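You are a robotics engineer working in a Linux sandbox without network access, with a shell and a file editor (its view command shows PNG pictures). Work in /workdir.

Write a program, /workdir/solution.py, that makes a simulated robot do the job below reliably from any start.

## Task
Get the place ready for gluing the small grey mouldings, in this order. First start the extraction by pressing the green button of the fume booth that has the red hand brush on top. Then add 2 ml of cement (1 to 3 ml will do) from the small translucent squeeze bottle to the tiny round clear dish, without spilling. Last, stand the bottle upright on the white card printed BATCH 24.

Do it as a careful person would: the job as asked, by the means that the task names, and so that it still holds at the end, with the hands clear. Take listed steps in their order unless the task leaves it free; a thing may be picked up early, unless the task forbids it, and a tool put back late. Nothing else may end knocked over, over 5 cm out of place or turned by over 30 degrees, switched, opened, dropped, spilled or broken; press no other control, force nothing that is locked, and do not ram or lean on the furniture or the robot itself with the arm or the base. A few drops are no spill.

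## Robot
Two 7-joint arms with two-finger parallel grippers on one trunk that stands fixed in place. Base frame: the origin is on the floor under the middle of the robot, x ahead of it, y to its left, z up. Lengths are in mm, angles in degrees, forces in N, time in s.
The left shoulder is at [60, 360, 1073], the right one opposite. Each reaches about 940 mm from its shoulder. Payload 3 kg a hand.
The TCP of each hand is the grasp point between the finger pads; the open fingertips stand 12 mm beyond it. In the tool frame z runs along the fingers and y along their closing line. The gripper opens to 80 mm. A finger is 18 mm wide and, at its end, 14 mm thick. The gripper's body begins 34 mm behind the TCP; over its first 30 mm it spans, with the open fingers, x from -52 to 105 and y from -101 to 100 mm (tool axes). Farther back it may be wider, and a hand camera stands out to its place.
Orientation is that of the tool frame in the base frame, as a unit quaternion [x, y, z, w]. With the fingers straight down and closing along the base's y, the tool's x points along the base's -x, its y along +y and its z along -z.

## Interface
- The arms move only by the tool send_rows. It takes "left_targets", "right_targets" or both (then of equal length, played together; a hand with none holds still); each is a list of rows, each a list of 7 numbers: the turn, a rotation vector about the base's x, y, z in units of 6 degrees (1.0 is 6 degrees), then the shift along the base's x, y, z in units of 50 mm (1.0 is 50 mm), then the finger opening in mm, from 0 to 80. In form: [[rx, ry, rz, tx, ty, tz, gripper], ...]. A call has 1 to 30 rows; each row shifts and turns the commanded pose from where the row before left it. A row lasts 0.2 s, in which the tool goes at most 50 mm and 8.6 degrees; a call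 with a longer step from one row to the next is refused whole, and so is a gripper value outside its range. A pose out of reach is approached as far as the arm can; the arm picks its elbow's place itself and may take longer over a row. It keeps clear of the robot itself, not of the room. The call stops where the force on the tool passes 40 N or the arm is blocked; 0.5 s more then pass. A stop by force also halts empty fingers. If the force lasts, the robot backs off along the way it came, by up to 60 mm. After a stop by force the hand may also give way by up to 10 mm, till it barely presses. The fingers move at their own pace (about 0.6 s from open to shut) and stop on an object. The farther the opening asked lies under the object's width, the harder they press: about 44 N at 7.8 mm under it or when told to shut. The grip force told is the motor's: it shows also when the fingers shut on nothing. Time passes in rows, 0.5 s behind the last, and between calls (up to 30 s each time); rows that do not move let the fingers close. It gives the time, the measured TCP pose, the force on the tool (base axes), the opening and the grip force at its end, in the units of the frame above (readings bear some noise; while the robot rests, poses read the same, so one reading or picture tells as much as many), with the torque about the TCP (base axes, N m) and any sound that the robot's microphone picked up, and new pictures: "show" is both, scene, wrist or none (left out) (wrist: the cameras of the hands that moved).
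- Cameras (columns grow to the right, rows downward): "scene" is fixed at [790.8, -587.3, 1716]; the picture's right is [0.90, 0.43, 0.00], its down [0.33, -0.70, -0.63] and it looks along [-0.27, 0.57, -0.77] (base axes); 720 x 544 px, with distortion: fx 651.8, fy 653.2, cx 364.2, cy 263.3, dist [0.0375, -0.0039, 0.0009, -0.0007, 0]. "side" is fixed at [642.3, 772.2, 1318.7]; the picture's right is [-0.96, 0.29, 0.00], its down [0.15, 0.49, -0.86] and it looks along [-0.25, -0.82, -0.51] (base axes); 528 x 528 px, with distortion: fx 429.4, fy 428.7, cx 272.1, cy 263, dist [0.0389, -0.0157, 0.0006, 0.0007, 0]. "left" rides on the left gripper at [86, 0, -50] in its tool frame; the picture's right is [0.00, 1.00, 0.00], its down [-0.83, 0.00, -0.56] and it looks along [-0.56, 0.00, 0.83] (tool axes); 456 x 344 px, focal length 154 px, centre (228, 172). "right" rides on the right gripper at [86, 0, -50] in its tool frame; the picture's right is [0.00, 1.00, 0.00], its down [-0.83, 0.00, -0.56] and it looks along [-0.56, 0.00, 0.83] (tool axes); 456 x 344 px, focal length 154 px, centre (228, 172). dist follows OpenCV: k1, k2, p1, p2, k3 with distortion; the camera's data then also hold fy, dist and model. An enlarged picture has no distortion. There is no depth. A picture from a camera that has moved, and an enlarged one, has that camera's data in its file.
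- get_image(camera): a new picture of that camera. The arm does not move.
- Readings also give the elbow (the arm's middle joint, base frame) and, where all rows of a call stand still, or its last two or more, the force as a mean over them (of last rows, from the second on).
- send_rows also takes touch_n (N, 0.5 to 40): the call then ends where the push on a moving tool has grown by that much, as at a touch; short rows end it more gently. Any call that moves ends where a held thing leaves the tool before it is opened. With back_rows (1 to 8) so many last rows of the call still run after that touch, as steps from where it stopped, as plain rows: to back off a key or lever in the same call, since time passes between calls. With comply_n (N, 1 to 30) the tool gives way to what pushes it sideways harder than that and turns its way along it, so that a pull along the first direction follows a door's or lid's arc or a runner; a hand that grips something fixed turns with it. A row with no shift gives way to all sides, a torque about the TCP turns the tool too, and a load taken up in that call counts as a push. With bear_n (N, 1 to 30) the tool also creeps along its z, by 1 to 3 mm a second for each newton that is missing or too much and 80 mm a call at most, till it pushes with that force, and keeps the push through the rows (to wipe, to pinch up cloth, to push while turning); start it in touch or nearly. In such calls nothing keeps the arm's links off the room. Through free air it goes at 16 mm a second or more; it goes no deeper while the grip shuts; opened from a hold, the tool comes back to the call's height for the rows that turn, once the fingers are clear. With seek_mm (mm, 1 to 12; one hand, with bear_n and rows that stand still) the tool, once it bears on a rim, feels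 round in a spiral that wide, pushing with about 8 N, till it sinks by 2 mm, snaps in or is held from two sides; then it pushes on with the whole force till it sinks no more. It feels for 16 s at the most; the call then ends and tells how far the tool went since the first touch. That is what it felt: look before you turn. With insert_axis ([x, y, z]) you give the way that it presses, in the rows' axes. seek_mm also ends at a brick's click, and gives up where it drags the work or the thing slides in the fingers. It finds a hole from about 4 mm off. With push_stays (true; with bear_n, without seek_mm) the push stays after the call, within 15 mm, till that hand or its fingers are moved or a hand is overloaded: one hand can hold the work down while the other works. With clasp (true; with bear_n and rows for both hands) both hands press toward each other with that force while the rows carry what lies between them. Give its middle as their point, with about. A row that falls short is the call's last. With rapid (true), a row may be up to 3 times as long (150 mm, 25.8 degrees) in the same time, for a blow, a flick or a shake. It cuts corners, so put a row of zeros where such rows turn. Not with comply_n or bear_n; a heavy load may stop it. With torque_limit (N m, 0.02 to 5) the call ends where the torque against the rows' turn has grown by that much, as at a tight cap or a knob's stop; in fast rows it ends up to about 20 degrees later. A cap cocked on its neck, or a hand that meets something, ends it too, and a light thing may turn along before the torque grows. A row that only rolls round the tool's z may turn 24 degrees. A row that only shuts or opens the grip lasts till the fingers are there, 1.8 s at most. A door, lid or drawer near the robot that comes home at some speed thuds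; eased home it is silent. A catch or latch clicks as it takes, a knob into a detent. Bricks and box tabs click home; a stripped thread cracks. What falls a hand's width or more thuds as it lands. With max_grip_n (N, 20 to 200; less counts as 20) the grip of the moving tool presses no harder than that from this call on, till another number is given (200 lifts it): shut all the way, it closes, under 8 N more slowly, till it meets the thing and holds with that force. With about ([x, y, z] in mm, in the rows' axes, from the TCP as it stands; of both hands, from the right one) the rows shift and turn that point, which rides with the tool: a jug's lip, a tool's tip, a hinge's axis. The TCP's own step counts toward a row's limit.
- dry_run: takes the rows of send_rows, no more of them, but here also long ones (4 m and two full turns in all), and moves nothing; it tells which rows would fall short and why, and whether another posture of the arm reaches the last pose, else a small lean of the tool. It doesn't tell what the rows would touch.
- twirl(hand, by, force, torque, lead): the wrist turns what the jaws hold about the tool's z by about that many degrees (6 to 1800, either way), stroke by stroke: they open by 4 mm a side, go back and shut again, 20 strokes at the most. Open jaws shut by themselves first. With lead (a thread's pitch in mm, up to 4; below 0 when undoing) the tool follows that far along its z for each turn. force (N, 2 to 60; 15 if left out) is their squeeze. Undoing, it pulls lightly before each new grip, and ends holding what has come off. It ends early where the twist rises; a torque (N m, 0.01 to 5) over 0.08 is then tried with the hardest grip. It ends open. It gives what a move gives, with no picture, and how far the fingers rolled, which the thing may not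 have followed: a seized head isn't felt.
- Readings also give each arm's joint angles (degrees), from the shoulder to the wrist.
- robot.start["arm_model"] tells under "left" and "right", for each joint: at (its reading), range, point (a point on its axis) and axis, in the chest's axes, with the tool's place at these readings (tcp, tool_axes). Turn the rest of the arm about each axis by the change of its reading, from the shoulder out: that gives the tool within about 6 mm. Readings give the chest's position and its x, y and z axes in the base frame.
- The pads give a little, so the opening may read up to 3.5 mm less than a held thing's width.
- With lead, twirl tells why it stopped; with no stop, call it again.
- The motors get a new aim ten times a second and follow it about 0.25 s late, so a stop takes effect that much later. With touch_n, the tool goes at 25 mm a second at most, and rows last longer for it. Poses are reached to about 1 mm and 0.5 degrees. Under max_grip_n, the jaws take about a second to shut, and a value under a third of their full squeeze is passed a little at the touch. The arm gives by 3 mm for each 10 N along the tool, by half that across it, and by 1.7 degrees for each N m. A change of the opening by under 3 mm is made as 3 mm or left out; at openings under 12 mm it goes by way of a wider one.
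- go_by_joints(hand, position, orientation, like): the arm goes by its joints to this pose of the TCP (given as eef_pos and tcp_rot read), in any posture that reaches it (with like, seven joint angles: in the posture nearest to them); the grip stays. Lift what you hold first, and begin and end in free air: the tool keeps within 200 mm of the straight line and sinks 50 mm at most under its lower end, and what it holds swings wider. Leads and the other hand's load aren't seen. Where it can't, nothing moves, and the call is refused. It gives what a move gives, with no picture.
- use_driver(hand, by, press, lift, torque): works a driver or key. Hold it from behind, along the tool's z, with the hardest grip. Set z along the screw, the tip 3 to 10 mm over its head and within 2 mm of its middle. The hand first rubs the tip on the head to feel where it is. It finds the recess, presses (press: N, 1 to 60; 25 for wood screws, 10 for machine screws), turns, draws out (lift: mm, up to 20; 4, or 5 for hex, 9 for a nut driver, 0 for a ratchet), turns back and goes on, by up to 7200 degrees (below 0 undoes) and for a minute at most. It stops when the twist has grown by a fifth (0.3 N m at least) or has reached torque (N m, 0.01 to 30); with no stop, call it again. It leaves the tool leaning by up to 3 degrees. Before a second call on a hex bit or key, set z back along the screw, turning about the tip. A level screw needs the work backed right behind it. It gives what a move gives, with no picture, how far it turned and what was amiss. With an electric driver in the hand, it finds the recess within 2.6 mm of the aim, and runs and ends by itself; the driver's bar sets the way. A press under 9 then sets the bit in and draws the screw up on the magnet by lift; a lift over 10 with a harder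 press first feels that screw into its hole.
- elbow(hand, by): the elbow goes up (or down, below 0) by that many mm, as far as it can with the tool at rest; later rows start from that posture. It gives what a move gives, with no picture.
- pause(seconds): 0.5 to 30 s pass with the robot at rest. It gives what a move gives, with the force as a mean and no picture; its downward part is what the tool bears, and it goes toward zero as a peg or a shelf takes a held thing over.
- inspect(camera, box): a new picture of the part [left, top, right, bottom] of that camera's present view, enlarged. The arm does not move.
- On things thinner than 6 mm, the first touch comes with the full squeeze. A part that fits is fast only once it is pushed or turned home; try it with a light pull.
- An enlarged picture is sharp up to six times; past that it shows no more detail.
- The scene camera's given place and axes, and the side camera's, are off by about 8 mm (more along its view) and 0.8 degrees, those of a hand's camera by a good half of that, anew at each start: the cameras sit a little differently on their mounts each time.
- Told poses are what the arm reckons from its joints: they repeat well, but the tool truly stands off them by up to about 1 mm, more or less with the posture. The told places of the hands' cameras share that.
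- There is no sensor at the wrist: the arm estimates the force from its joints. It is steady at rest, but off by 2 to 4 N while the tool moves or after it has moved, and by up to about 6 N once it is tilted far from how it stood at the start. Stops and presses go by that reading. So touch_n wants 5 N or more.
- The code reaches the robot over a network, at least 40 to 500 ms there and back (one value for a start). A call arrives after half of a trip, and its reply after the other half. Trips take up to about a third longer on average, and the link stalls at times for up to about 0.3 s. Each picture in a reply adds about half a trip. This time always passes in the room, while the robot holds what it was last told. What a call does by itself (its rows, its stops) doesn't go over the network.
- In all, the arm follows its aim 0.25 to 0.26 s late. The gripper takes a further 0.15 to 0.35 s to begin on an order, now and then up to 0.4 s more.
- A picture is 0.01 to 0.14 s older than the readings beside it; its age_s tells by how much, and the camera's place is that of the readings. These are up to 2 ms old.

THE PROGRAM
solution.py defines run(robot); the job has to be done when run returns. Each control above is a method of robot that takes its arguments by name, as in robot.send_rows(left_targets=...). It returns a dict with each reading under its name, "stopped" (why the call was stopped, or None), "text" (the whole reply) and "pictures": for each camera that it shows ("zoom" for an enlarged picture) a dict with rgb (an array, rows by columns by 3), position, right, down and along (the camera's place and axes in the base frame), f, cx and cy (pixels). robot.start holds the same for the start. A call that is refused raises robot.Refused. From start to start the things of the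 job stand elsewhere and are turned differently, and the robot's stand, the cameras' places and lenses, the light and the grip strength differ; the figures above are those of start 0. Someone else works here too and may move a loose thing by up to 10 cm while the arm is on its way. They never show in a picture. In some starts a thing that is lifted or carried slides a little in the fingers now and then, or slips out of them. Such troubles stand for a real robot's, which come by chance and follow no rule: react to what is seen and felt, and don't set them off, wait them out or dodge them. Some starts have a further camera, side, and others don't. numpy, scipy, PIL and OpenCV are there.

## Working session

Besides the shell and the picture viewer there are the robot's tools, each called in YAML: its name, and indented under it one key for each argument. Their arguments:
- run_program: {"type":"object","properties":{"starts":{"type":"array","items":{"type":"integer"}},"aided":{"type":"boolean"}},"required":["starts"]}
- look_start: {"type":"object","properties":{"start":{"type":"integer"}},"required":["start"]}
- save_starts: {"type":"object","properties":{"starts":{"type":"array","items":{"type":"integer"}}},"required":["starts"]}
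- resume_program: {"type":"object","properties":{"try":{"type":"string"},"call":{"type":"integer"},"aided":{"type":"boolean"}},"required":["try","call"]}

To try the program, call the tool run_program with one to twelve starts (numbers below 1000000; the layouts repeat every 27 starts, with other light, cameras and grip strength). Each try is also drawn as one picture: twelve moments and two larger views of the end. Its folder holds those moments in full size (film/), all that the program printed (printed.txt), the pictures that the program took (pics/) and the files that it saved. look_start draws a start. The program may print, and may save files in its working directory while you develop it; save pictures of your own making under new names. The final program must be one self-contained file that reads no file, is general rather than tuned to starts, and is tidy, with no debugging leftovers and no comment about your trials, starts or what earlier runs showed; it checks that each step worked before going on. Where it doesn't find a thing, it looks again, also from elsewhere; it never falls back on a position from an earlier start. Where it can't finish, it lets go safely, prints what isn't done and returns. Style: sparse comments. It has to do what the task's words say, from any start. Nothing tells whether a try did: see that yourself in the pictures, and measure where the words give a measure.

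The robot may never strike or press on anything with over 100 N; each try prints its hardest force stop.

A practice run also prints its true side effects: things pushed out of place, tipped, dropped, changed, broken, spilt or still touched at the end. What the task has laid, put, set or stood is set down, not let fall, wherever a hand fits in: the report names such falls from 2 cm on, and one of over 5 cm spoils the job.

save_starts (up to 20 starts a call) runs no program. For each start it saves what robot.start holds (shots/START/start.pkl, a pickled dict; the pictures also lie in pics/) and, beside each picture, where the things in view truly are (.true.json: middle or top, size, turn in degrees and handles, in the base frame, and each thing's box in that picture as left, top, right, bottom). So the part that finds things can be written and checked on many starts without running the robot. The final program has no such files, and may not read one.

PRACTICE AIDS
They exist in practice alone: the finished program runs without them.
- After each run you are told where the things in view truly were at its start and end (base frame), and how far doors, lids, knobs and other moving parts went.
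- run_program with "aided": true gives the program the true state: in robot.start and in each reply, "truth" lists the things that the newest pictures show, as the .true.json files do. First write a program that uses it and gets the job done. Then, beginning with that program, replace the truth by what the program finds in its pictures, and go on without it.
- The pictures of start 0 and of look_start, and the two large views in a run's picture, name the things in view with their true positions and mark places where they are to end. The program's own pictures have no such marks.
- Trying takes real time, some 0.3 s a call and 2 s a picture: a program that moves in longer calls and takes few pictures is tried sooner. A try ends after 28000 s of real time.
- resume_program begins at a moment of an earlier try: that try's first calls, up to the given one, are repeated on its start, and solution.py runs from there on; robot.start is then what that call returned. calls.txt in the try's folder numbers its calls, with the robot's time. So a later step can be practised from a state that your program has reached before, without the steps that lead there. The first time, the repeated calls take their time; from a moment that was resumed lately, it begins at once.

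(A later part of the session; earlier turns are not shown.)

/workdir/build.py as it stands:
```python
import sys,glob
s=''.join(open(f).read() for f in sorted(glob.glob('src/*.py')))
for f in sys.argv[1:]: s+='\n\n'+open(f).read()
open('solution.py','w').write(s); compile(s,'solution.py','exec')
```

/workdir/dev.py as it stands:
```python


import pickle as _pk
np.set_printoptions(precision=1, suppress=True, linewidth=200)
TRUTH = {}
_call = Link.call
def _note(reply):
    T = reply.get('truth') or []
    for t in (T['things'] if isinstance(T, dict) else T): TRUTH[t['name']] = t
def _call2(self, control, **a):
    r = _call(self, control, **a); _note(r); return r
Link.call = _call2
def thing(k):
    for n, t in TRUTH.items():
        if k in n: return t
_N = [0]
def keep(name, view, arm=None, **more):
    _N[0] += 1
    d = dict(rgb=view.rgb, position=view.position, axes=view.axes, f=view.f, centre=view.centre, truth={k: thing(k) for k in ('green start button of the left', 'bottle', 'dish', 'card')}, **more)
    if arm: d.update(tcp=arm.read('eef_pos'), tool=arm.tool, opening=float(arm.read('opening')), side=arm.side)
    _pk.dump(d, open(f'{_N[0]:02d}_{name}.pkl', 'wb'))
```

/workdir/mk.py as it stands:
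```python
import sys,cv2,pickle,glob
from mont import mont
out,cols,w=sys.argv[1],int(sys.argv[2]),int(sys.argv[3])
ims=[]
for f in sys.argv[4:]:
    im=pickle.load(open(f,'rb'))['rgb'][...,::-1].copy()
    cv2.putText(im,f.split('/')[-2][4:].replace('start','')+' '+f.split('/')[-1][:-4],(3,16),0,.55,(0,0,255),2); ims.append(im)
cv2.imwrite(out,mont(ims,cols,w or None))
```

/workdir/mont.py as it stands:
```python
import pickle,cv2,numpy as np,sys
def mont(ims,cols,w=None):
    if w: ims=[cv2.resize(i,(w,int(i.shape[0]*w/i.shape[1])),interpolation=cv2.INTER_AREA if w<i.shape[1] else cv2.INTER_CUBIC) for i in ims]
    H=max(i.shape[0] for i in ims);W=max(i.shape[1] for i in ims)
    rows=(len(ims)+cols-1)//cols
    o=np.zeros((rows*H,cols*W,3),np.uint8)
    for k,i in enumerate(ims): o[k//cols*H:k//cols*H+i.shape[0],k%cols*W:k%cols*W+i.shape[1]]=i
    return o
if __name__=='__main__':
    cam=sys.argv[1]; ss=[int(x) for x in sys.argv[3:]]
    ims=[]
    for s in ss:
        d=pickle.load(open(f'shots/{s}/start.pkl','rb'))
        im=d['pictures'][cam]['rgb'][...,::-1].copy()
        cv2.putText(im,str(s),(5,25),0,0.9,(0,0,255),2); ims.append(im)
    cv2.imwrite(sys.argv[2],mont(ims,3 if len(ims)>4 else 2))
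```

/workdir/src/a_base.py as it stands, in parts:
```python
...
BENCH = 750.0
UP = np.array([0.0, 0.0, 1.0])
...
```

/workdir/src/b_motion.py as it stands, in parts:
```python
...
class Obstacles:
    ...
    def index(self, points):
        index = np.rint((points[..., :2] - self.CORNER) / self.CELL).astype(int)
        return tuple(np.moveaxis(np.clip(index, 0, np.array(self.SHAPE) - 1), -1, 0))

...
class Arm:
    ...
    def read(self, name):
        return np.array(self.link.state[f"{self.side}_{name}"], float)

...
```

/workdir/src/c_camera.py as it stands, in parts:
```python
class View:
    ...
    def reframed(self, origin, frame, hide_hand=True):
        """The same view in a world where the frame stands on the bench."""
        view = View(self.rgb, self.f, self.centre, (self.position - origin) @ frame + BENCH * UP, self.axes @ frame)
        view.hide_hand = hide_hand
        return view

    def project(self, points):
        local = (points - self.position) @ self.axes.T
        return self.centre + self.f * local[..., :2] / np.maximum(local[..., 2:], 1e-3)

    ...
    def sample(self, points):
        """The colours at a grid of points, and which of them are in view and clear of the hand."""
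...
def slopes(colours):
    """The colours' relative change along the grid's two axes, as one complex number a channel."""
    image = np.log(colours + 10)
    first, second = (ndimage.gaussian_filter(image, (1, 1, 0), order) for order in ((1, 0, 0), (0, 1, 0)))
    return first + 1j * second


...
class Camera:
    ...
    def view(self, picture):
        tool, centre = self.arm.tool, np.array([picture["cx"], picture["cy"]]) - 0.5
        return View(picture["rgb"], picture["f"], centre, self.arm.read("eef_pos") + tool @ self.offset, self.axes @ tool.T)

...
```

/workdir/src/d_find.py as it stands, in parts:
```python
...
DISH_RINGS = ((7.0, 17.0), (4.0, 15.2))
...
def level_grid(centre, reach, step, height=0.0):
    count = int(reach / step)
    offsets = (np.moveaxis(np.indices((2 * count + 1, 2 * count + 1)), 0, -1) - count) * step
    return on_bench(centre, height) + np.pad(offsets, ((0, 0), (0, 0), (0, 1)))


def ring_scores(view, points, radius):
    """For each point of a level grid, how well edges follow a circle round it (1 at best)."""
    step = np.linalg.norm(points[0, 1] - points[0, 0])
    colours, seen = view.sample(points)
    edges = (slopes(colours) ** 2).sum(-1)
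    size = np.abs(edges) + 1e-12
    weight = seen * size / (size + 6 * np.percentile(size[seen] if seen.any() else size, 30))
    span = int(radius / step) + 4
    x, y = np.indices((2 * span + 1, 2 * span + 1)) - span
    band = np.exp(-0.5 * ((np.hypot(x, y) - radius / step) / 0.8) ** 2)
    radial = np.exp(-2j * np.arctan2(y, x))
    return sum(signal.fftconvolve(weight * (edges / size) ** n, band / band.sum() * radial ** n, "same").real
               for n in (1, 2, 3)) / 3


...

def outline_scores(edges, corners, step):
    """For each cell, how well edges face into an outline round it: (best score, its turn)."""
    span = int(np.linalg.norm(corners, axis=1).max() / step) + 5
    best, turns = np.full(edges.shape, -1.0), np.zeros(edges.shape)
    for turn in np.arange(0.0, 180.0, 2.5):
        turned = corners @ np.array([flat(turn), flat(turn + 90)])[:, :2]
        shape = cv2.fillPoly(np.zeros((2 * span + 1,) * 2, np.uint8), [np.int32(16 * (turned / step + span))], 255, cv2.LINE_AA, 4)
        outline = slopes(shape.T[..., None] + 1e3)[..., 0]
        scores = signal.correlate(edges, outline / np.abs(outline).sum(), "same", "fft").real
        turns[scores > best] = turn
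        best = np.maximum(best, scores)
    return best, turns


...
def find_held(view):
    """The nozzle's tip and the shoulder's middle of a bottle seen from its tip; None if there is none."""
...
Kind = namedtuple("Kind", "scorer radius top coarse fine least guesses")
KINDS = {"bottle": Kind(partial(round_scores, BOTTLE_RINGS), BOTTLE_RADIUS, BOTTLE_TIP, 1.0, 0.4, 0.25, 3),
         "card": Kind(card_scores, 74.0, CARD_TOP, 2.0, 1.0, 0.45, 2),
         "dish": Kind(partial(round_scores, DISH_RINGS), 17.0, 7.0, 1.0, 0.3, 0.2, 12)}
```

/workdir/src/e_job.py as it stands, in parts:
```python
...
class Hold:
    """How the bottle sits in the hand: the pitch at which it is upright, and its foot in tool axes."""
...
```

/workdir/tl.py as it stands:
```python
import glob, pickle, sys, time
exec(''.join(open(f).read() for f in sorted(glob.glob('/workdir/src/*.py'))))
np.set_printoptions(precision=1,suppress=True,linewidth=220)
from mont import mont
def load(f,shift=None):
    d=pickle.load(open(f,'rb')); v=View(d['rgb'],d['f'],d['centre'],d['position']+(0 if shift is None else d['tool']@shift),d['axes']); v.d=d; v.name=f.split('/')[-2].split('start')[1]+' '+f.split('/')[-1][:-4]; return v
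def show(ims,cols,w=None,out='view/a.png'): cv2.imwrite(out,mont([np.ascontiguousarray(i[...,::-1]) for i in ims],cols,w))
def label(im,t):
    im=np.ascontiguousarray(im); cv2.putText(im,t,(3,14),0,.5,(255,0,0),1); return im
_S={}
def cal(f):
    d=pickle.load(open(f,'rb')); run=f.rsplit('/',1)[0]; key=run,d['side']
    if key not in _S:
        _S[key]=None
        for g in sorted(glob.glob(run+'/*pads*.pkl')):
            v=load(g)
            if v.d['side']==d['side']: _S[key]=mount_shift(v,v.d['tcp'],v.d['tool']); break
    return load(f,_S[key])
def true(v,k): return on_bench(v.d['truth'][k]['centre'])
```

View /workdir/view/a.png

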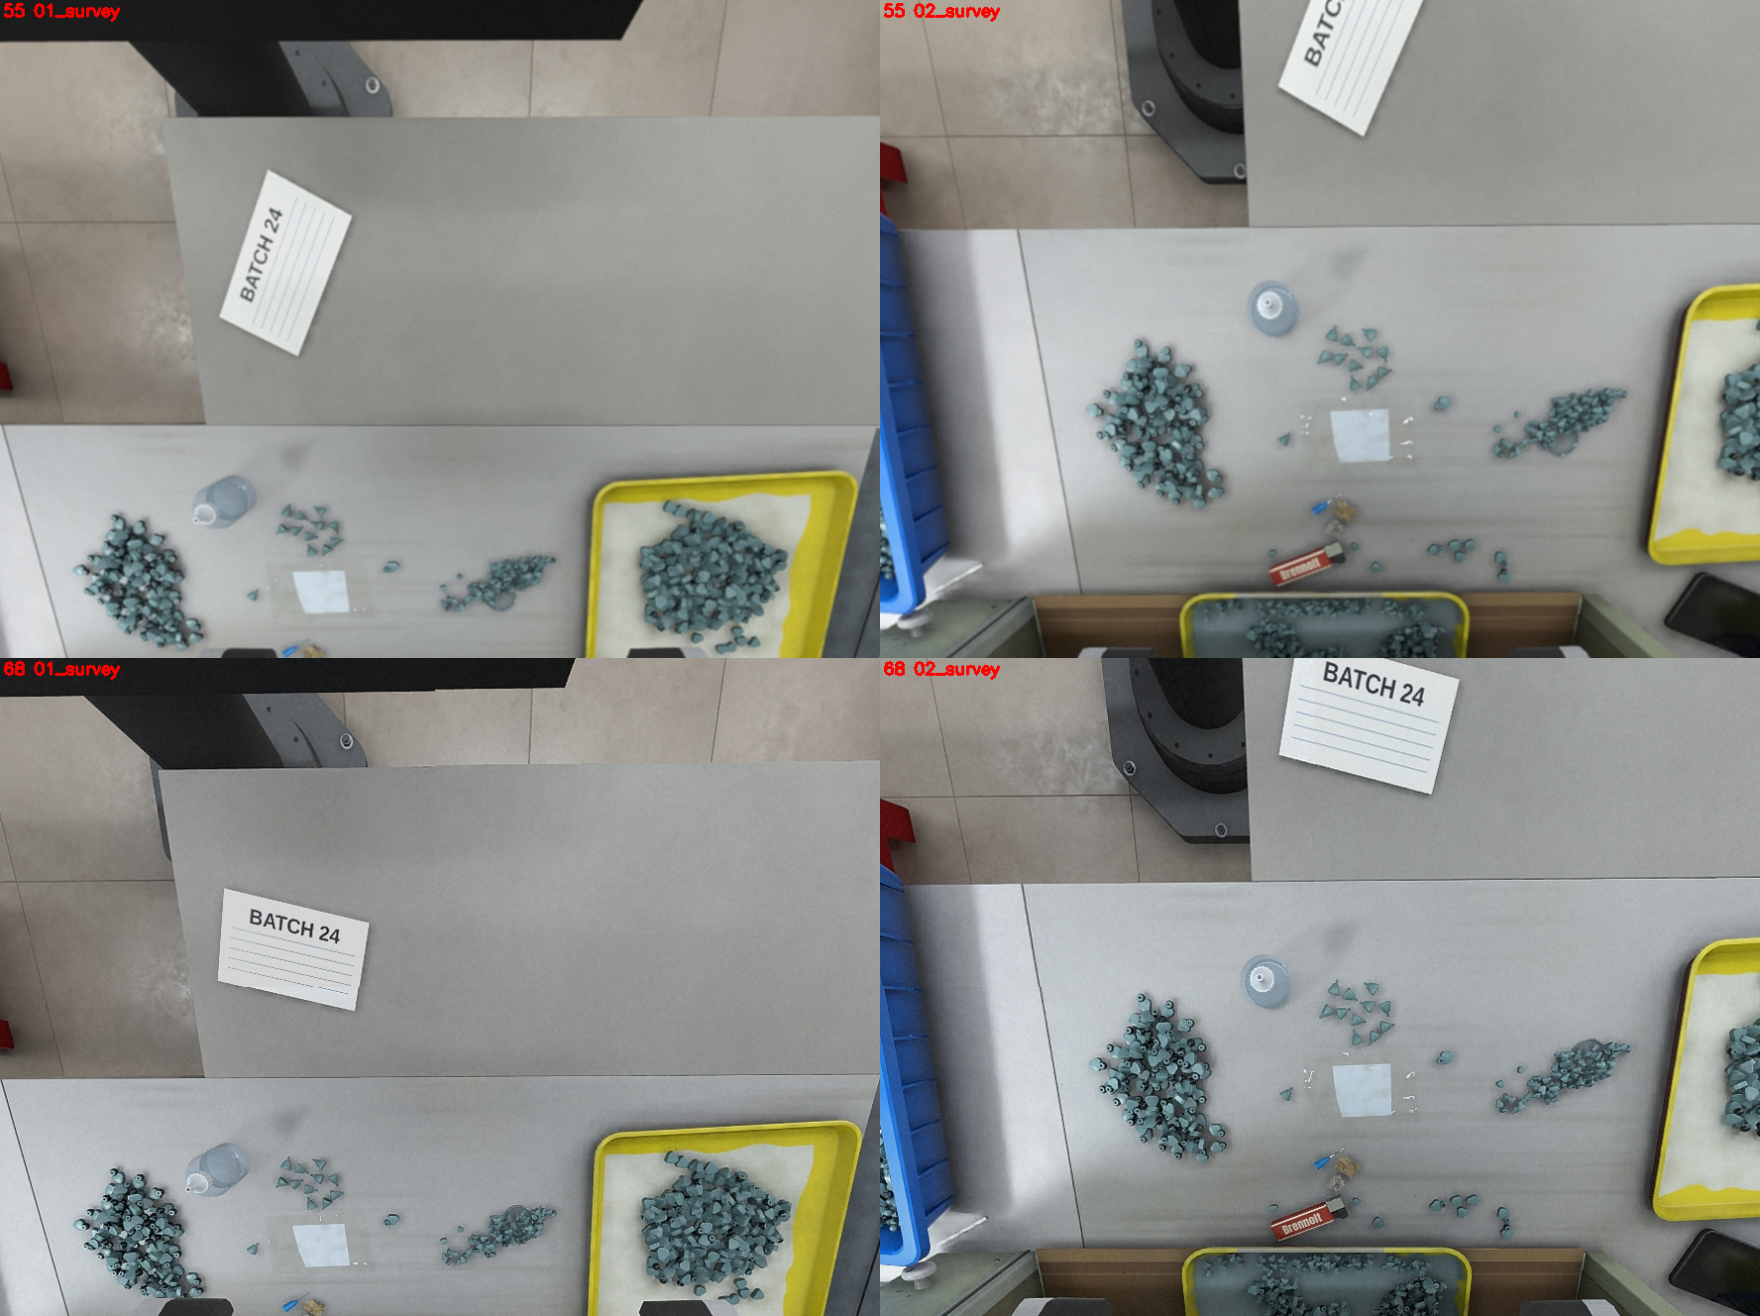

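```bash
cd /workdir && python - <<'E'
import re
p='src/d_find.py'; s=open(p).read()
a=s.index('def ring_scores'); b=s.index('def outline_scores')
s=s[:a]+'''def mouldings(colours, seen, step):
    """Where the mouldings, which are greener than the bench, hide what is behind them."""
    green = np.log(colours[..., 1] + 10) - np.log(colours[..., 0] + 10)
    light = colours.mean(-1)
    bench = np.median(green[seen & (light >= np.median(light[seen]))])
    return ndimage.binary_dilation(ndimage.gaussian_filter(green - bench, 0.5 / step) > 0.15, iterations=max(1, round(1 / step)))


def ring_scores(view, points, radius, in_heap):
    """For each point of a level grid, how well edges follow a circle round it (1 at best)."""
    step = np.linalg.norm(points[0, 1] - points[0, 0])
    colours, seen = view.sample(points)
    if not seen.any():
        return np.zeros(seen.shape)
    bare = ~mouldings(colours, seen, step) if in_heap else np.ones_like(seen)
    edges = (slopes(colours) ** 2).sum(-1)
    size = np.abs(edges) + 1e-12
    weight = seen * bare * size / (size + 6 * np.percentile(size[seen], 30))
    span = int(radius / step) + 4
    x, y = np.indices((2 * span + 1, 2 * span + 1)) - span
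    band = np.exp(-0.5 * ((np.hypot(x, y) - radius / step) / 0.8) ** 2)
    band /= band.sum()
    radial = np.exp(-2j * np.arctan2(y, x))
    scores = np.mean([signal.fftconvolve(weight * (edges / size) ** n, band * radial ** n, "same").real
                      for n in range(1, 7 if in_heap else 4)], 0)
    return scores / np.maximum(1 - signal.fftconvolve(1.0 - bare, band, "same"), 0.45)


def round_scores(rings, view, centre, reach, step, in_heap=False):
    return np.mean([ring_scores(view, level_grid(centre, reach, step, height), radius, in_heap) for height, radius in rings], 0)


'''+s[b:]
s=s.replace('Kind(partial(round_scores, DISH_RINGS), 17.0, 7.0, 1.0, 0.3, 0.2, 12)','Kind(partial(round_scores, DISH_RINGS, in_heap=True), 17.0, 7.0, 1.0, 0.3, 0.26, 12)')
s=s.replace('1.0, 0.4, 0.25, 3)','1.0, 0.4, 0.22, 3)')
open(p,'w').write(s)
E
python build.py dev.py x4.py && python -c "import solution"
```

```text
(no output)
```

run_program:
  starts: [57,60,70,77,82,62]
  aided: true

```text
start 57: the program ran to its end; ended at 129 s after 69 calls; force stops 0; side effects: none; picture: runs/021_start57/film.png
truly, at the start (base frame, mm): green start button of the left fume booth middle [894.0, -213.0, 898.0], slid to -0.0 (shut 0.0, open 4.0); squeeze bottle of plastic cement middle [632.0, 341.0, 791.0], turned -170.0 degrees; clear cement dish middle [745.0, 388.0, 753.0], turned -38.0 degrees; batch card middle [408.0, 274.0, 751.0], turned 162.0 degrees; red stop button of the left fume booth middle [894.0, -219.0, 985.0], slid to -0.0 (shut 0.0, open 4.0); black-headed moulding middle [704.0, -55.0, 754.0], turned 80.0 degrees; black-headed moulding middle [692.0, -37.0, 754.0], turned -130.0 degrees; black-headed moulding middle [678.0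, -21.0, 754.0], turned 170.0 degrees; black-headed moulding middle [663.0, -12.0, 754.0], turned 110.0 degrees; black-headed moulding middle [727.0, -48.0, 754.0], turned -80.0 degrees; black-headed moulding middle [649.0, -5.0, 754.0], turned -160.0 degrees; cone peg middle [636.0, 204.0, 752.0], turned 150.0 degrees; big blue parts bin middle [689.0, -307.0, 790.0], turned -95.0 degrees; black-headed moulding middle [738.0, -37.0, 754.0], turned -60.0 degrees; black-headed moulding middle [655.0, 17.0, 754.0], turned 150.0 degrees; black-headed moulding middle [756.0, -32.0, 754.0], turned 30.0 degrees
truly, at the end (base frame, mm): green start button of the left fume booth middle [894.0, -213.0, 898.0], slid to -0.0 (shut 0.0, open 4.0); squeeze bottle of plastic cement middle [406.0, 274.0, 794.0], turned -18.0 degrees; clear cement dish middle [746.0, 388.0, 753.0], turned -38.0 degrees; batch card middle [408.0, 274.0, 751.0], turned 162.0 degrees
truly, parts that move: green start button of the left fume booth slides from 0 (shut) to 4 (open) mm: -0 at the start, -0 to 3.6 on the way, -0 at the end; red stop button of the left fume booth slides from 0 (shut) to 4 (open) mm: -0 at the start, -0 to -0 on the way, -0 at the end; fan speed knob of the left fume booth turns from 0 (shut) to 120 (open) degrees: 0 at the start, 0 to 0 on the way, 0 at the end; thumb key of the lighter slides from 0 (shut) to 5 (open) mm: -0 at the start, -0 to -0 on the way, -0 at the end
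survey| 39 b 0.57 e0.5 | 44 c 0.78 e1.2 | 50 d 0.56 e0.2 | 57 b 0.39 e1.2 | h1.2| 19.4 (38.5:14.1) 20.0 h1.4| 84 d 0.32 e0.7 | h0.4| 
SQ (38.5:14.2) (38.5:14.2) 20.1 given 1.46| h1.0| 116 c 0.63 e0.9 | h0.2| touch 1.2| 125 b 0.40 e1.1 | Done: the extraction is on, about 1.5 ml were added, and the bottle stands on the card.

start 60: the program ran to its end; ended at 133 s after 71 calls; force stops 0; side effects: none; picture: runs/021_start60/film.png
truly, at the start (base frame, mm): green start button of the left fume booth middle [894.0, -363.0, 898.0], slid to -0.0 (shut 0.0, open 4.0); squeeze bottle of plastic cement middle [597.0, 59.0, 791.0], turned 99.0 degrees; clear cement dish middle [785.0, 255.0, 753.0], turned 41.0 degrees; batch card middle [363.0, 234.0, 751.0], turned 28.0 degrees; plain-headed moulding middle [700.0, 127.0, 754.0], turned -65.0 degrees; cone peg middle [636.0, 54.0, 752.0], turned 150.0 degrees; cone peg middle [652.0, 51.0, 752.0], turned 160.0 degrees; cone peg middle [682.0, 58.0, 752.0], turned -120.0 degrees; cone peg middle [644.0, 38.0, 752.0], turned -30.0 degrees; cone peg middle [665.0, 45.0, 752.0], turned -10.0 degrees; cone peg middle [680.0, 42.0, 752.0], turned 110.0 degrees; cone peg middle [636.0, 23.0, 752.0], turned 70.0 degrees; sheet of paper with paint spots middle [958.0, 255.0, 1060.0], its own corners [[904.0, 306.0, 1060.0], [912.0, 197.0, 1060.0], [1012.0, 204.0, 1060.0], [1004.0, 313.0, 1060.0]], 100% lying open; cone peg middle [659.0, 13.0, 752.0], turned -140.0 degrees; plate moulding middle [844.0, 167.0, 752.0], turned -30.0 degrees; cone peg middle [732.0, -23.0, 752.0], turned 50.0 degrees
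truly, at the end (base frame, mm): green start button of the left fume booth middle [894.0, -363.0, 898.0], slid to -0.0 (shut 0.0, open 4.0); squeeze bottle of plastic cement middle [362.0, 235.0, 794.0], turned 159.0 degrees; clear cement dish middle [785.0, 255.0, 753.0], turned 41.0 degrees; batch card middle [363.0, 234.0, 751.0], turned 28.0 degrees
truly, parts that move: green start button of the left fume booth slides from 0 (shut) to 4 (open) mm: -0 at the start, -0 to 4 on the way, -0 at the end; red stop button of the left fume booth slides from 0 (shut) to 4 (open) mm: -0 at the start, -0 to -0 on the way, -0 at the end; fan speed knob of the left fume booth turns from 0 (shut) to 120 (open) degrees: 0 at the start, 0 to 0 on the way, 0 at the end
survey| 41 b 0.55 e0.2 | 46 c 0.74 e0.7 | 54 d 0.65 e1.0 | 58 b 0.35 e0.5 | h1.0| 18.2 (38.9:10.0) 18.7 (38.5:12.6) 17.8 (38.9:9.6) 17.7 h0.8| 86 d 0.66 e0.4 | h1.0| 
SQ (38.9:9.6) (38.9:10.5) 18.1 given 1.99| h1.0| 119 c 0.68 e0.5 | h1.1| touch -0.8| 129 b 0.38 e0.7 | Done: the extraction is on, about 2.0 ml were added, and the bottle stands on the card.

start 70: the program ran to its end; ended at 128 s after 71 calls; force stops 0; side effects: none; picture: runs/021_start70/film.png
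truly, at the start (base frame, mm): green start button of the left fume booth middle [844.0, -213.0, 898.0], slid to -0.0 (shut 0.0, open 4.0); squeeze bottle of plastic cement middle [603.0, 337.0, 791.0], turned 172.0 degrees; clear cement dish middle [761.0, 370.0, 753.0], turned 127.0 degrees; batch card middle [447.0, 321.0, 751.0], turned -57.0 degrees; red stop button of the left fume booth middle [844.0, -219.0, 985.0], slid to -0.0 (shut 0.0, open 4.0); small moulding middle [674.0, 333.0, 752.0], turned -40.0 degrees; plain-headed moulding middle [650.0, 277.0, 754.0], turned -65.0 degrees; cone peg middle [606.0, 220.0, 752.0], turned -70.0 degrees; fan speed knob of the left fume booth middle [841.0, -219.0, 820.0], turned to 0.0 degrees (shut 0.0, open 120.0); cone peg middle [586.0, 204.0, 752.0], turned 150.0 degrees; big blue parts bin middle [639.0, -307.0, 790.0], turned -95.0 degrees; cone peg middle [620.0, 221.0, 752.0], turned 10.0 degrees; cone peg middle [602.0, 201.0, 752.0], turned 160.0 degrees; cone peg middle [632.0, 208.0, 752.0], turned -120.0 degrees; cone peg middle [594.0, 187.0, 752.0], turned -30.0 degrees; cone peg middle [615.0, 195.0, 752.0], turned -10.0 degrees
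truly, at the end (base frame, mm): green start button of the left fume booth middle [844.0, -213.0, 898.0], slid to -0.0 (shut 0.0, open 4.0); squeeze bottle of plastic cement middle [447.0, 321.0, 794.0], turned 169.0 degrees; clear cement dish middle [761.0, 370.0, 753.0], turned 127.0 degrees; batch card middle [447.0, 321.0, 751.0], turned -57.0 degrees
truly, parts that move: green start button of the left fume booth slides from 0 (shut) to 4 (open) mm: -0 at the start, -0 to 3.6 on the way, -0 at the end; red stop button of the left fume booth slides from 0 (shut) to 4 (open) mm: -0 at the start, -0 to -0 on the way, -0 at the end; fan speed knob of the left fume booth turns from 0 (shut) to 120 (open) degrees: 0 at the start, 0 to 0 on the way, 0 at the end; thumb key of the lighter slides from 0 (shut) to 5 (open) mm: -0 at the start, -0 to -0 on the way, -0 at the end
survey| 40 b 0.54 e0.8 | 44 c 0.75 e0.8 | 52 d 0.77 e1.0 | 55 b 0.44 e0.6 | h0.4| 17.6 (38.5:17.2) 17.4 (39.5:9.6) 21.9 (38.7:14.0) 21.6 h1.1| 83 d 0.64 e0.7 | h1.0| 
SQ (38.7:13.9) (38.7:13.9) 21.6 given 1.88| h0.1| 115 c 0.63 e0.3 | h0.1| notouch -0.1| 124 b 0.41 e0.5 | Done: the extraction is on, about 1.9 ml were added, and the bottle stands on the card.

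start 77: the program ran to its end; ended at 172 s after 94 calls; force stops 0; side effects: none; picture: runs/021_start77/film.png
truly, at the start (base frame, mm): green start button of the left fume booth middle [894.0, -213.0, 898.0], slid to -0.0 (shut 0.0, open 4.0); squeeze bottle of plastic cement middle [550.0, 242.0, 791.0], turned 56.0 degrees; clear cement dish middle [753.0, 345.0, 753.0], turned 5.0 degrees; batch card middle [492.0, 436.0, 751.0], turned -118.0 degrees; cone peg middle [636.0, 204.0, 752.0], turned 150.0 degrees; cone peg middle [656.0, 220.0, 752.0], turned -70.0 degrees; cone peg middle [644.0, 188.0, 752.0], turned -30.0 degrees; cone peg middle [652.0, 201.0, 752.0], turned 160.0 degrees; cone peg middle [670.0, 222.0, 752.0], turned 10.0 degrees; cone peg middle [657.0, 181.0, 752.0], turned 25.0 degrees; cone peg middle [665.0, 195.0, 752.0], turned -10.0 degrees; cone peg middle [659.0, 163.0, 752.0], turned -140.0 degrees; cone peg middle [682.0, 208.0, 752.0], turned -120.0 degrees; cone peg middle [680.0, 192.0, 752.0], turned 110.0 degrees; plain-headed moulding middle [700.0, 277.0, 754.0], turned -65.0 degrees; cone peg middle [732.0, 127.0, 752.0], turned 50.0 degrees
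truly, at the end (base frame, mm): green start button of the left fume booth middle [894.0, -213.0, 898.0], slid to -0.0 (shut 0.0, open 4.0); squeeze bottle of plastic cement middle [491.0, 436.0, 794.0], turned 123.0 degrees; clear cement dish middle [753.0, 345.0, 753.0], turned 4.0 degrees; batch card middle [492.0, 436.0, 751.0], turned -119.0 degrees
truly, parts that move: green start button of the left fume booth slides from 0 (shut) to 4 (open) mm: -0 at the start, -0 to 3.8 on the way, -0 at the end; red stop button of the left fume booth slides from 0 (shut) to 4 (open) mm: -0 at the start, -0 to -0 on the way, -0 at the end; fan speed knob of the left fume booth turns from 0 (shut) to 120 (open) degrees: 0 at the start, 0 to 0 on the way, 0 at the end
survey| 42 b 0.60 e1.1 | 46 c 0.68 e1.4 | 53 d 0.63 e0.9 | 56 b 0.39 e0.6 | h1.3| 18.2 (38.9:15.5) 18.7 (39.5:13.1) 18.3 (39.8:10.0) 18.3 h18.5 p66 [-52.    0.9  23.1]| EXC the bottle slipped out of the fingers [614.5 272.5 842.1 149.8  66.3] 33.0| survey| 98 b 0.56 e0.9 | 102 b 0.39 e0.7 | h1.2| 17.8 h0.8| 124 d 0.40 e1.0 | h1.0| 
SQ (39.8:9.8) (39.8:10.1) 18.0 given 2.01| h0.5| 157 c 0.61 e1.6 | h0.7| touch 0.7| 167 b 0.41 e0.7 | Done: the extraction is on, about 2.0 ml were added, and the bottle stands on the card.

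start 82: the program ran to its end; ended at 174 s after 72 calls; force stops 0; side effects: none; picture: runs/021_start82/film.png
truly, at the start (base frame, mm): green start button of the left fume booth middle [844.0, -213.0, 898.0], slid to -0.0 (shut 0.0, open 4.0); squeeze bottle of plastic cement middle [570.0, 122.0, 791.0], turned -160.0 degrees; clear cement dish middle [685.0, 395.0, 753.0], turned 120.0 degrees; batch card middle [362.0, 191.0, 751.0], turned 153.0 degrees; plain-headed moulding middle [650.0, 277.0, 754.0], turned -65.0 degrees; cone peg middle [606.0, 220.0, 752.0], turned -70.0 degrees; cone peg middle [620.0, 221.0, 752.0], turned 10.0 degrees; sheet of paper with paint spots middle [908.0, 405.0, 1060.0], its own corners [[854.0, 456.0, 1060.0], [862.0, 346.0, 1060.0], [962.0, 353.0, 1060.0], [954.0, 463.0, 1060.0]], 100% lying open; cone peg middle [586.0, 204.0, 752.0], turned 150.0 degrees; cone peg middle [602.0, 201.0, 752.0], turned 160.0 degrees; cone peg middle [632.0, 208.0, 752.0], turned -120.0 degrees; cone peg middle [615.0, 195.0, 752.0], turned -10.0 degrees; cone peg middle [630.0, 192.0, 752.0], turned 110.0 degrees; cone peg middle [594.0, 187.0, 752.0], turned -30.0 degrees; cone peg middle [607.0, 181.0, 752.0], turned 25.0 degrees; cone peg middle [586.0, 173.0, 752.0], turned 70.0 degrees
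truly, at the end (base frame, mm): green start button of the left fume booth middle [844.0, -213.0, 898.0], slid to -0.0 (shut 0.0, open 4.0); squeeze bottle of plastic cement middle [363.0, 190.0, 794.0], turned 77.0 degrees; clear cement dish middle [686.0, 395.0, 753.0], turned 120.0 degrees; batch card middle [362.0, 191.0, 751.0], turned 153.0 degrees
truly, parts that move: green start button of the left fume booth slides from 0 (shut) to 4 (open) mm: -0 at the start, -0 to 3.6 on the way, -0 at the end; red stop button of the left fume booth slides from 0 (shut) to 4 (open) mm: -0 at the start, -0 to -0 on the way, -0 at the end; fan speed knob of the left fume booth turns from 0 (shut) to 120 (open) degrees: 0 at the start, 0 to 0 on the way, 0 at the end
survey| 54 b 0.41 e2.7 | 59 c 0.69 e1.3 | 68 d 0.52 e2.3 | 77 b 0.39 e1.7 | h3.5 p67 [-35.7   0.9  17.2]| 17.6 (38.1:18.3) 18.8 (39.0:12.0) 18.2 h3.5 p67 [-35.7   0.5  17.1]| 115 d 0.64 e1.1 | h1.0| 
SQ (39.0:12.6) (39.0:11.4) 19.2 given 1.69| h4.8 p64 [-32.    0.4  20.5]| 157 c 0.57 e1.9 | h2.7 p66 [-33.9   0.3  18.6]| notouch -0.0| 169 b 0.36 e1.9 | Done: the extraction is on, about 1.7 ml were added, and the bottle stands on the card.

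start 62: the program ran to its end; ended at 125 s after 68 calls; force stops 0; side effects: none; picture: runs/021_start62/film.png
truly, at the start (base frame, mm): green start button of the left fume booth middle [894.0, -263.0, 898.0], slid to -0.0 (shut 0.0, open 4.0); squeeze bottle of plastic cement middle [609.0, 203.0, 791.0], turned 43.0 degrees; clear cement dish middle [810.0, 221.0, 753.0], turned 3.0 degrees; batch card middle [415.0, 310.0, 751.0], turned 154.0 degrees; cone peg middle [636.0, 154.0, 752.0], turned 150.0 degrees; cone peg middle [656.0, 170.0, 752.0], turned -70.0 degrees; cone peg middle [644.0, 138.0, 752.0], turned -30.0 degrees; cone peg middle [652.0, 151.0, 752.0], turned 160.0 degrees; cone peg middle [636.0, 123.0, 752.0], turned 70.0 degrees; cone peg middle [670.0, 172.0, 752.0], turned 10.0 degrees; cone peg middle [657.0, 131.0, 752.0], turned 25.0 degrees; cone peg middle [665.0, 145.0, 752.0], turned -10.0 degrees; cone peg middle [659.0, 113.0, 752.0], turned -140.0 degrees; cone peg middle [682.0, 158.0, 752.0], turned -120.0 degrees; cone peg middle [680.0, 142.0, 752.0], turned 110.0 degrees; plain-headed moulding middle [700.0, 227.0, 754.0], turned -65.0 degrees
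truly, at the end (base frame, mm): green start button of the left fume booth middle [894.0, -263.0, 898.0], slid to -0.0 (shut 0.0, open 4.0); squeeze bottle of plastic cement middle [414.0, 310.0, 794.0], turned 28.0 degrees; clear cement dish middle [810.0, 221.0, 753.0], turned 3.0 degrees; batch card middle [415.0, 310.0, 751.0], turned 154.0 degrees
truly, parts that move: green start button of the left fume booth slides from 0 (shut) to 4 (open) mm: -0 at the start, -0 to 3.7 on the way, -0 at the end; red stop button of the left fume booth slides from 0 (shut) to 4 (open) mm: -0 at the start, -0 to -0 on the way, -0 at the end; fan speed knob of the left fume booth turns from 0 (shut) to 120 (open) degrees: 0 at the start, 0 to 0 on the way, 0 at the end
survey| 39 b 0.42 e1.0 | 44 c 0.70 e1.2 | 52 d 0.68 e0.5 | 56 b 0.29 e0.7 | h0.8| 20.2 (38.5:12.9) 20.1 h0.9| 77 d 0.59 e0.6 | h1.0| 
SQ (38.5:12.7) (38.5:12.6) 20.4 given 1.85| h0.4| 110 c 0.60 e0.7 | h1.1| touch 0.8| 120 b 0.31 e0.6 | Done: the extraction is on, about 1.8 ml were added, and the bottle stands on the card.
```

```bash
cd /workdir && ls runs/021_start77 | tr '\n' ' '; cut -c1-170 runs/021_start77/calls.txt | sed -n 30,62p; python mk.py view/a.png 4 440 runs/021_start77/0[78]_hold.pkl runs/021_start82/*_hold.pkl
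```

```text
01_survey.pkl 02_survey.pkl 03_bottle.pkl 04_card.pkl 05_dish.pkl 06_bottle.pkl 07_hold.pkl 08_hold.pkl 09_survey.pkl 10_survey.pkl 11_bottle.pkl 12_bottle.pkl 13_hold.pkl 14_hold.pkl 15_before.pkl 16_dish.pkl 17_hold.pkl 18_pour.pkl 19_poured.pkl 20_afterwards.pkl 21_hold.pkl 22_card.pkl 23_hold.pkl 24_bottle.pkl calls.txt film film.png pics printed.txt solution.py 30 47.5 s send_rows
31 53.0 s send_rows
32 53.1 s inspect
33 56.5 s send_rows
34 56.6 s inspect
35 59.0 s send_rows
36 59.1 s inspect
37 63.4 s send_rows
38 65.2 s send_rows
39 67.4 s send_rows
40 69.0 s send_rows
41 71.2 s send_rows
42 72.8 s send_rows
43 75.4 s send_rows
44 76.7 s send_rows
45 76.8 s inspect
46 84.0 s send_rows
47 86.4 s send_rows
48 87.5 s send_rows
49 89.9 s send_rows
50 90.0 s inspect
51 90.2 s inspect
52 90.4 s inspect
53 90.6 s inspect
54 92.4 s send_rows
55 92.5 s inspect
56 92.7 s inspect
57 92.9 s inspect
58 93.1 s inspect
59 97.5 s send_rows
60 97.6 s inspect
61 102.3 s send_rows
62 102.5 s inspect
```

View /workdir/view/a.png

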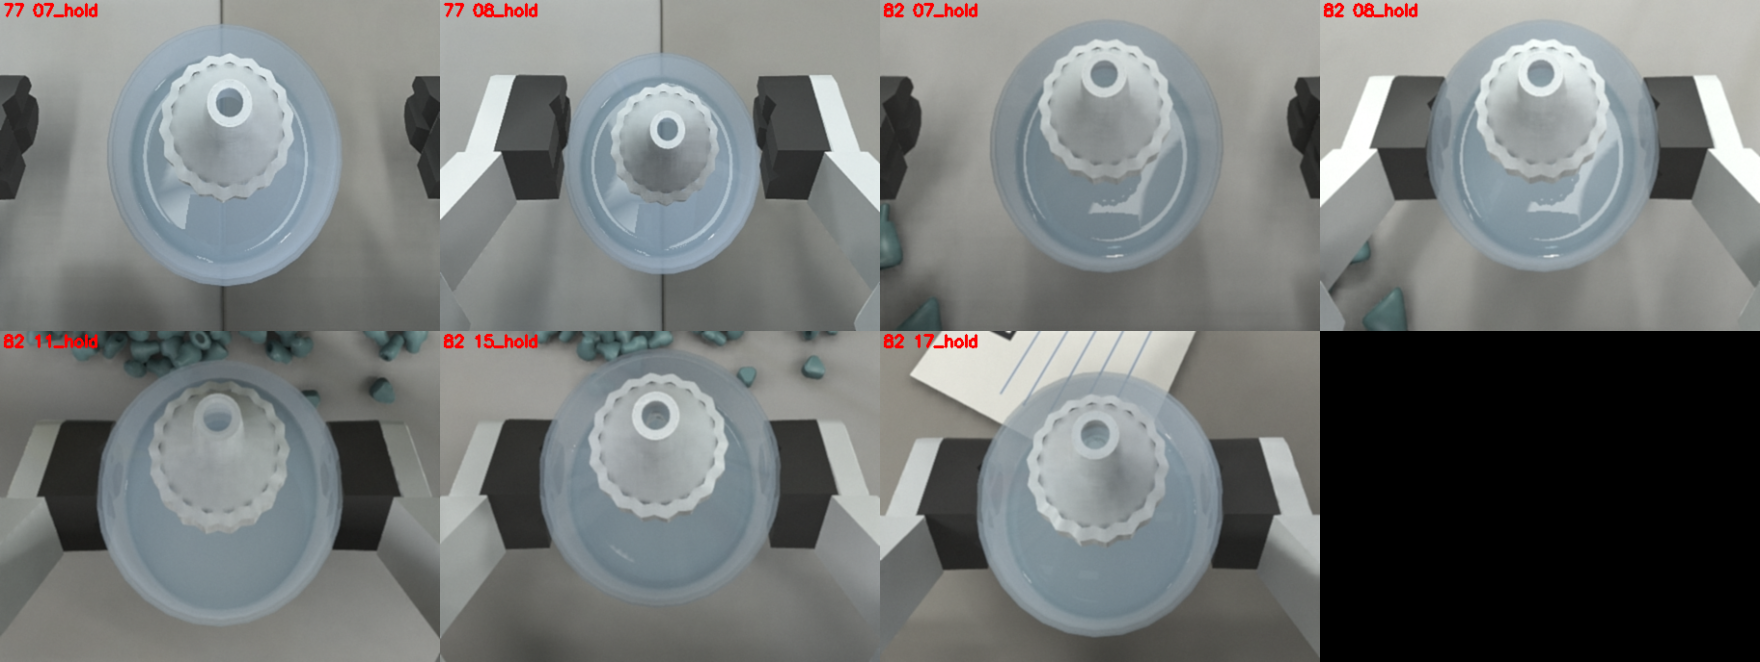

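```bash
cd /workdir && cat > t_h3.py <<'E'
from tl import *
for f in sys.argv[1:]:
    v=load(f); d=v.d; t=d['truth']['bottle']
    if f==sys.argv[1]: print(t)
    c=(np.array(t['centre'])-d['tcp'])@d['tool']
    h=Hold(*d['hold'])
    found=find_held(v.reframed(d['tcp']+d['tool']@h.foot,d['tool']@h.axes.T,False))
    if found is None: print(v.name,'none',c); continue
    tip,sh=(h.foot+(p-BENCH*UP)@h.axes for p in found); ax=(tip-sh)*[1,0,1]; ax/=np.linalg.norm(ax)
    print(v.name,'true c',c,'est c',tip-41.5*ax,'pitch %.1f'%np.degrees(np.arctan2(ax[0],-ax[2])),'cam',(v.position-d['tcp'])@d['tool'], 'true z',t['centre'][2], 'open',d['opening'])
E
python t_h3.py runs/021_start82/*_hold.pkl runs/021_start77/*_hold.pkl; cat runs/021_start77/printed.txt | head -5; python -c "
import json;print(open('/workdir/runs/021_start77/calls.txt').read()[:300])"
```

```text
{'name': 'squeeze bottle of plastic cement', 'centre': [570.0, 122.0, 791.0], 'size': [42.0, 42.0, 83.0], 'yaw': -160.0, 'tilt': 0, 'foot_top_z': [750.0, 833.0]}
82 07_hold true c [3.2 0.2 0.1] est c [2.5 0.9 1. ] pitch 67.0 cam [ 87.8   2.2 -52.7] true z 791.0 open 79.9
82 08_hold true c [ 3.5 -0.7  0.9] est c [2.5 0.5 1. ] pitch 67.1 cam [ 87.8   2.2 -52.7] true z 811.0 open 40.7
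82 11_hold true c [ 3.8 -0.6  0.8] est c [3.4 0.5 0.4] pitch 67.0 cam [ 87.8   2.2 -52.7] true z 815.0 open 40.7
82 15_hold true c [ 5.2 -0.   2.3] est c [5.2 0.4 2.1] pitch 63.7 cam [ 87.8   2.2 -52.7] true z 813.0 open 40.7
82 17_hold true c [ 4.6 -0.8  2.1] est c [3.8 0.3 1.4] pitch 65.6 cam [ 87.8   2.2 -52.7] true z 812.0 open 40.7
77 07_hold true c [ 2.5 -0.1 -0.7] est c [ 3.5  0.9 -1. ] pitch 66.2 cam [ 93.2  -0.1 -51.9] true z 791.0 open 80.0
77 08_hold true c [-14.7  -0.2   7. ] est c [-14.1   0.9   6.3] pitch 66.0 cam [ 93.2  -0.1 -51.9] true z 792.0 open 40.0
77 13_hold true c [ 2.6 -0.3 -0.5] est c [ 3.9  0.8 -1.4] pitch 66.2 cam [ 93.2  -0.1 -51.9] true z 791.0 open 80.0
77 14_hold true c [ 2.7 -0.4 -1.1] est c [ 3.5  0.6 -1. ] pitch 66.2 cam [ 93.2  -0.1 -51.9] true z 811.0 open 41.2
77 17_hold true c [ 3.9 -0.2 -0.3] est c [ 2.6  0.7 -0.5] pitch 66.1 cam [ 93.2  -0.1 -51.9] true z 814.0 open 41.2
77 21_hold true c [ 3.4 -0.3  0.2] est c [ 3.1  0.6 -0.7] pitch 66.1 cam [ 93.2  -0.1 -51.9] true z 812.0 open 41.2
77 23_hold true c [ 3.   0.4 -0.6] est c [ 3.4  0.6 -1.2] pitch 66.4 cam [ 93.2  -0.1 -51.9] true z 813.0 open 41.2
survey| 42 b 0.60 e1.1 | 46 c 0.68 e1.4 | 53 d 0.63 e0.9 | 56 b 0.39 e0.6 | h1.3| 18.2 (38.9:15.5) 18.7 (39.5:13.1) 18.3 (39.8:10.0) 18.3 h18.5 p66 [-52.    0.9  23.1]| EXC the bottle slipped out of the fingers [614.5 272.5 842.1 149.8  66.3] 33.0| survey| 98 b 0.56 e0.9 | 102 b 0.39 e0.7 | h1.2| 17.8 h0.8| 124 d 0.40 e1.0 | h1.0| 
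SQ (39.8:9.8) (39.8:10.1) 18.0 given 2.01| h0.5| 157 c 0.61 e1.6 | h0.7| touch 0.7| 167 b 0.41 e0.7 | Done: the extraction is on, about 2.0 ml were added, and the bottle stands on the card.
1 1.6 s send_rows
2 1.8 s inspect
3 4.9 s send_rows
4 5.0 s inspect
5 6.0 s send_rows
6 6.1 s get_image
7 6.3 s inspect
8 6.5 s inspect
9 9.0 s send_rows
10 15.7 s send_rows
11 15.8 s inspect
12 17.4 s send_rows
13 20.9 s send_rows
14 22.5 s send_rows
15 28.8 s send_rows
16 31.8 s send_rows
17 31.9 
```

```bash
cd /workdir && python mk.py view/a.png 4 456 $(for r in 021_start57 021_start60 021_start62 021_start77; do ls runs/$r/*_before.pkl runs/$r/*_afterwards.pkl runs/$r/*_pour.pkl runs/$r/*_poured.pkl | sort -t/ -k3 | awk '{a[NR]=$0} END{print a[1],a[4],a[2],a[3]}'; done)
```

```text
(no output)
```

View /workdir/view/a.png

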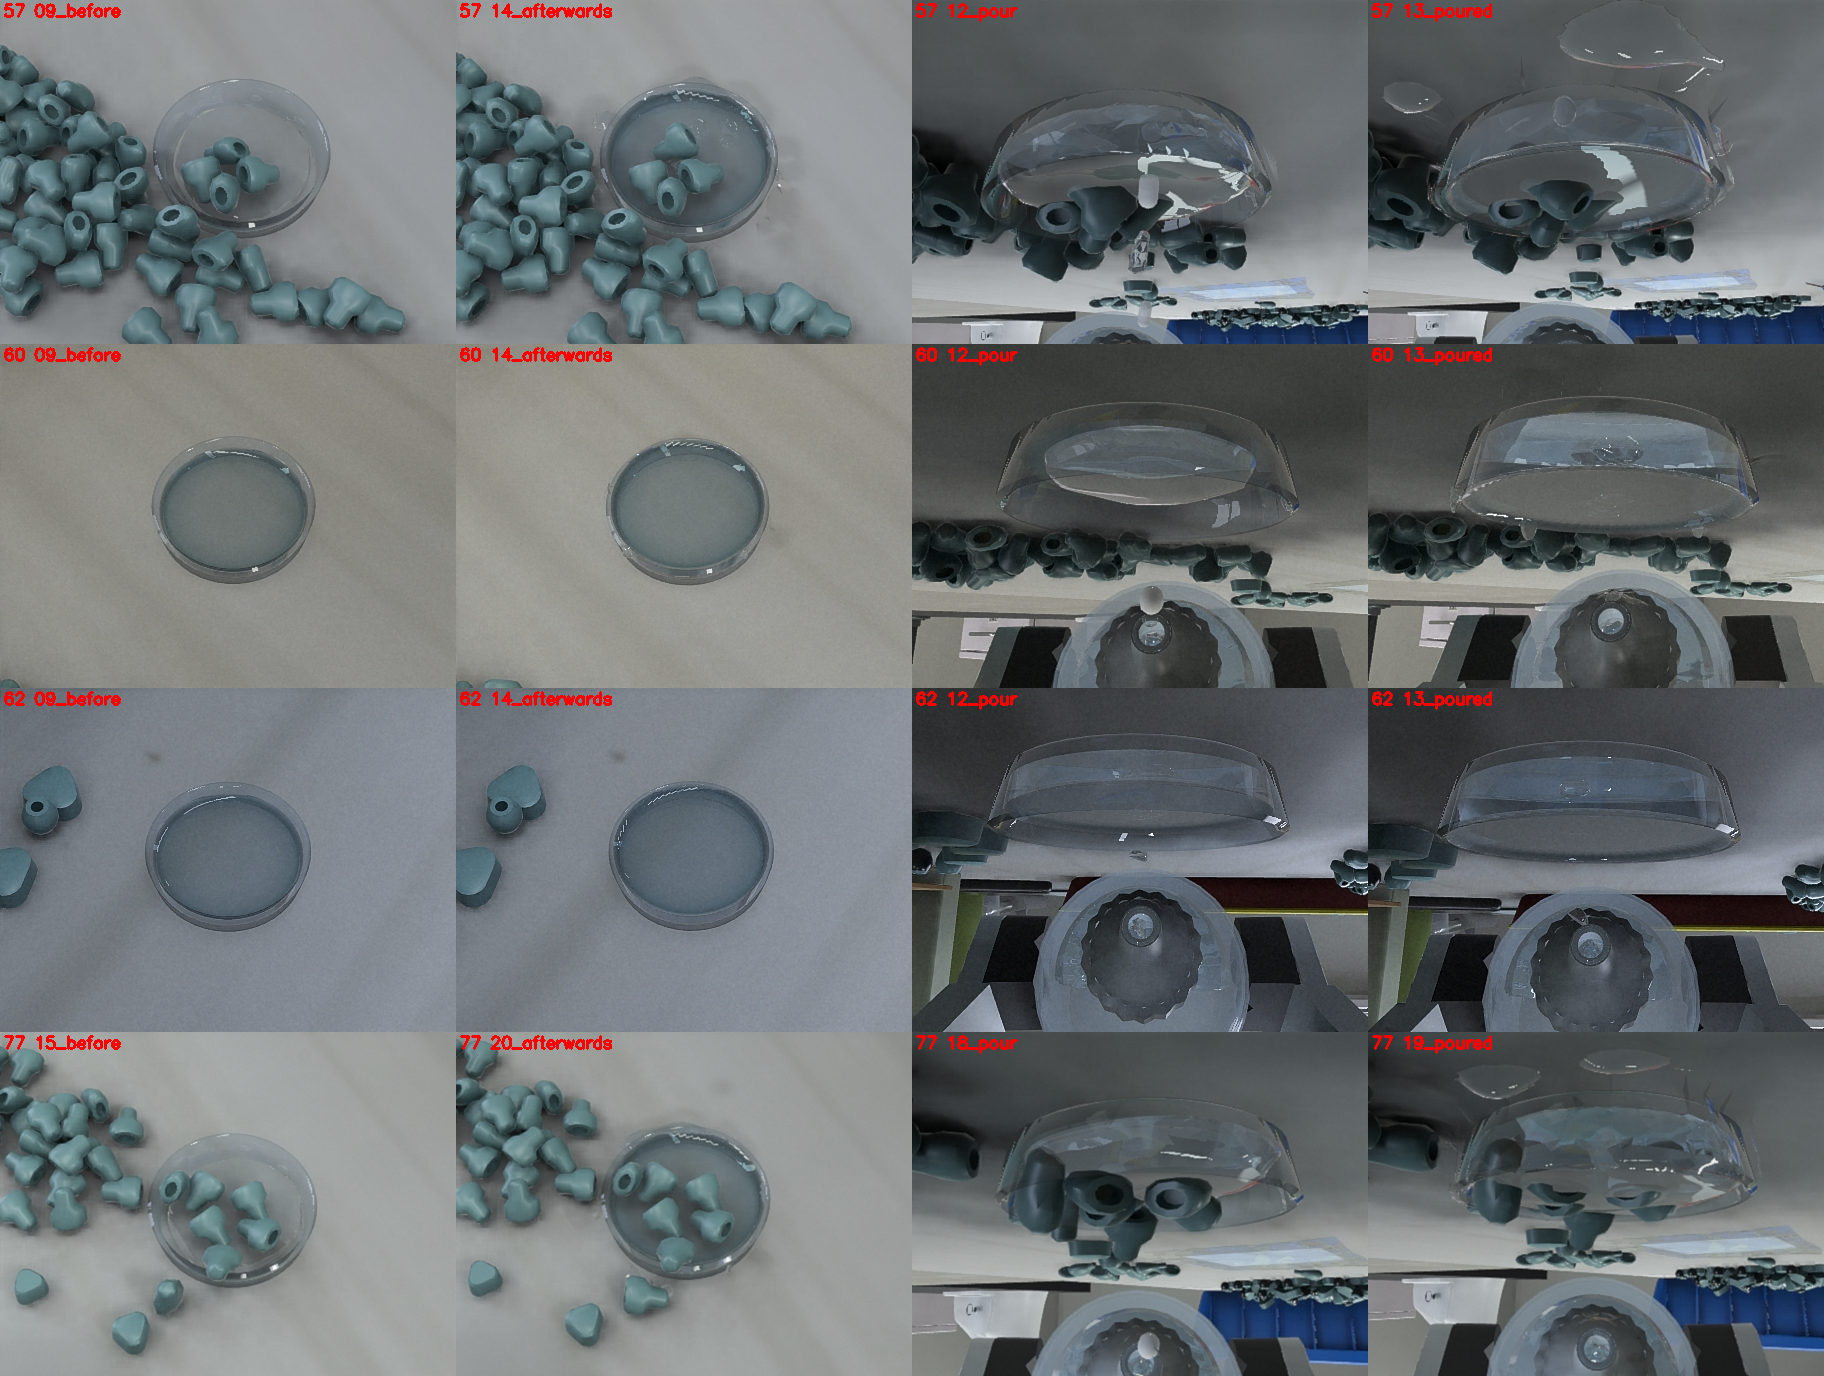

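```bash
cd /workdir && python - <<'E'
from tl import *
ims=[]
for r in ('021_start57','021_start77','021_start70','021_start82','020_start55','020_start68'):
    for k in ('before','afterwards'):
        v=load(sorted(glob.glob(f'runs/{r}/*_{k}.pkl'))[-1])
        c=v.project(v.d['place']+4*UP).astype(int)
        im=v.rgb[max(c[1]-125,0):c[1]+110,max(c[0]-135,0):c[0]+135]
        ims.append(label(cv2.resize(im,(459,400),interpolation=cv2.INTER_CUBIC),v.name))
show(ims,4)
E
```

```text
(no output)
```

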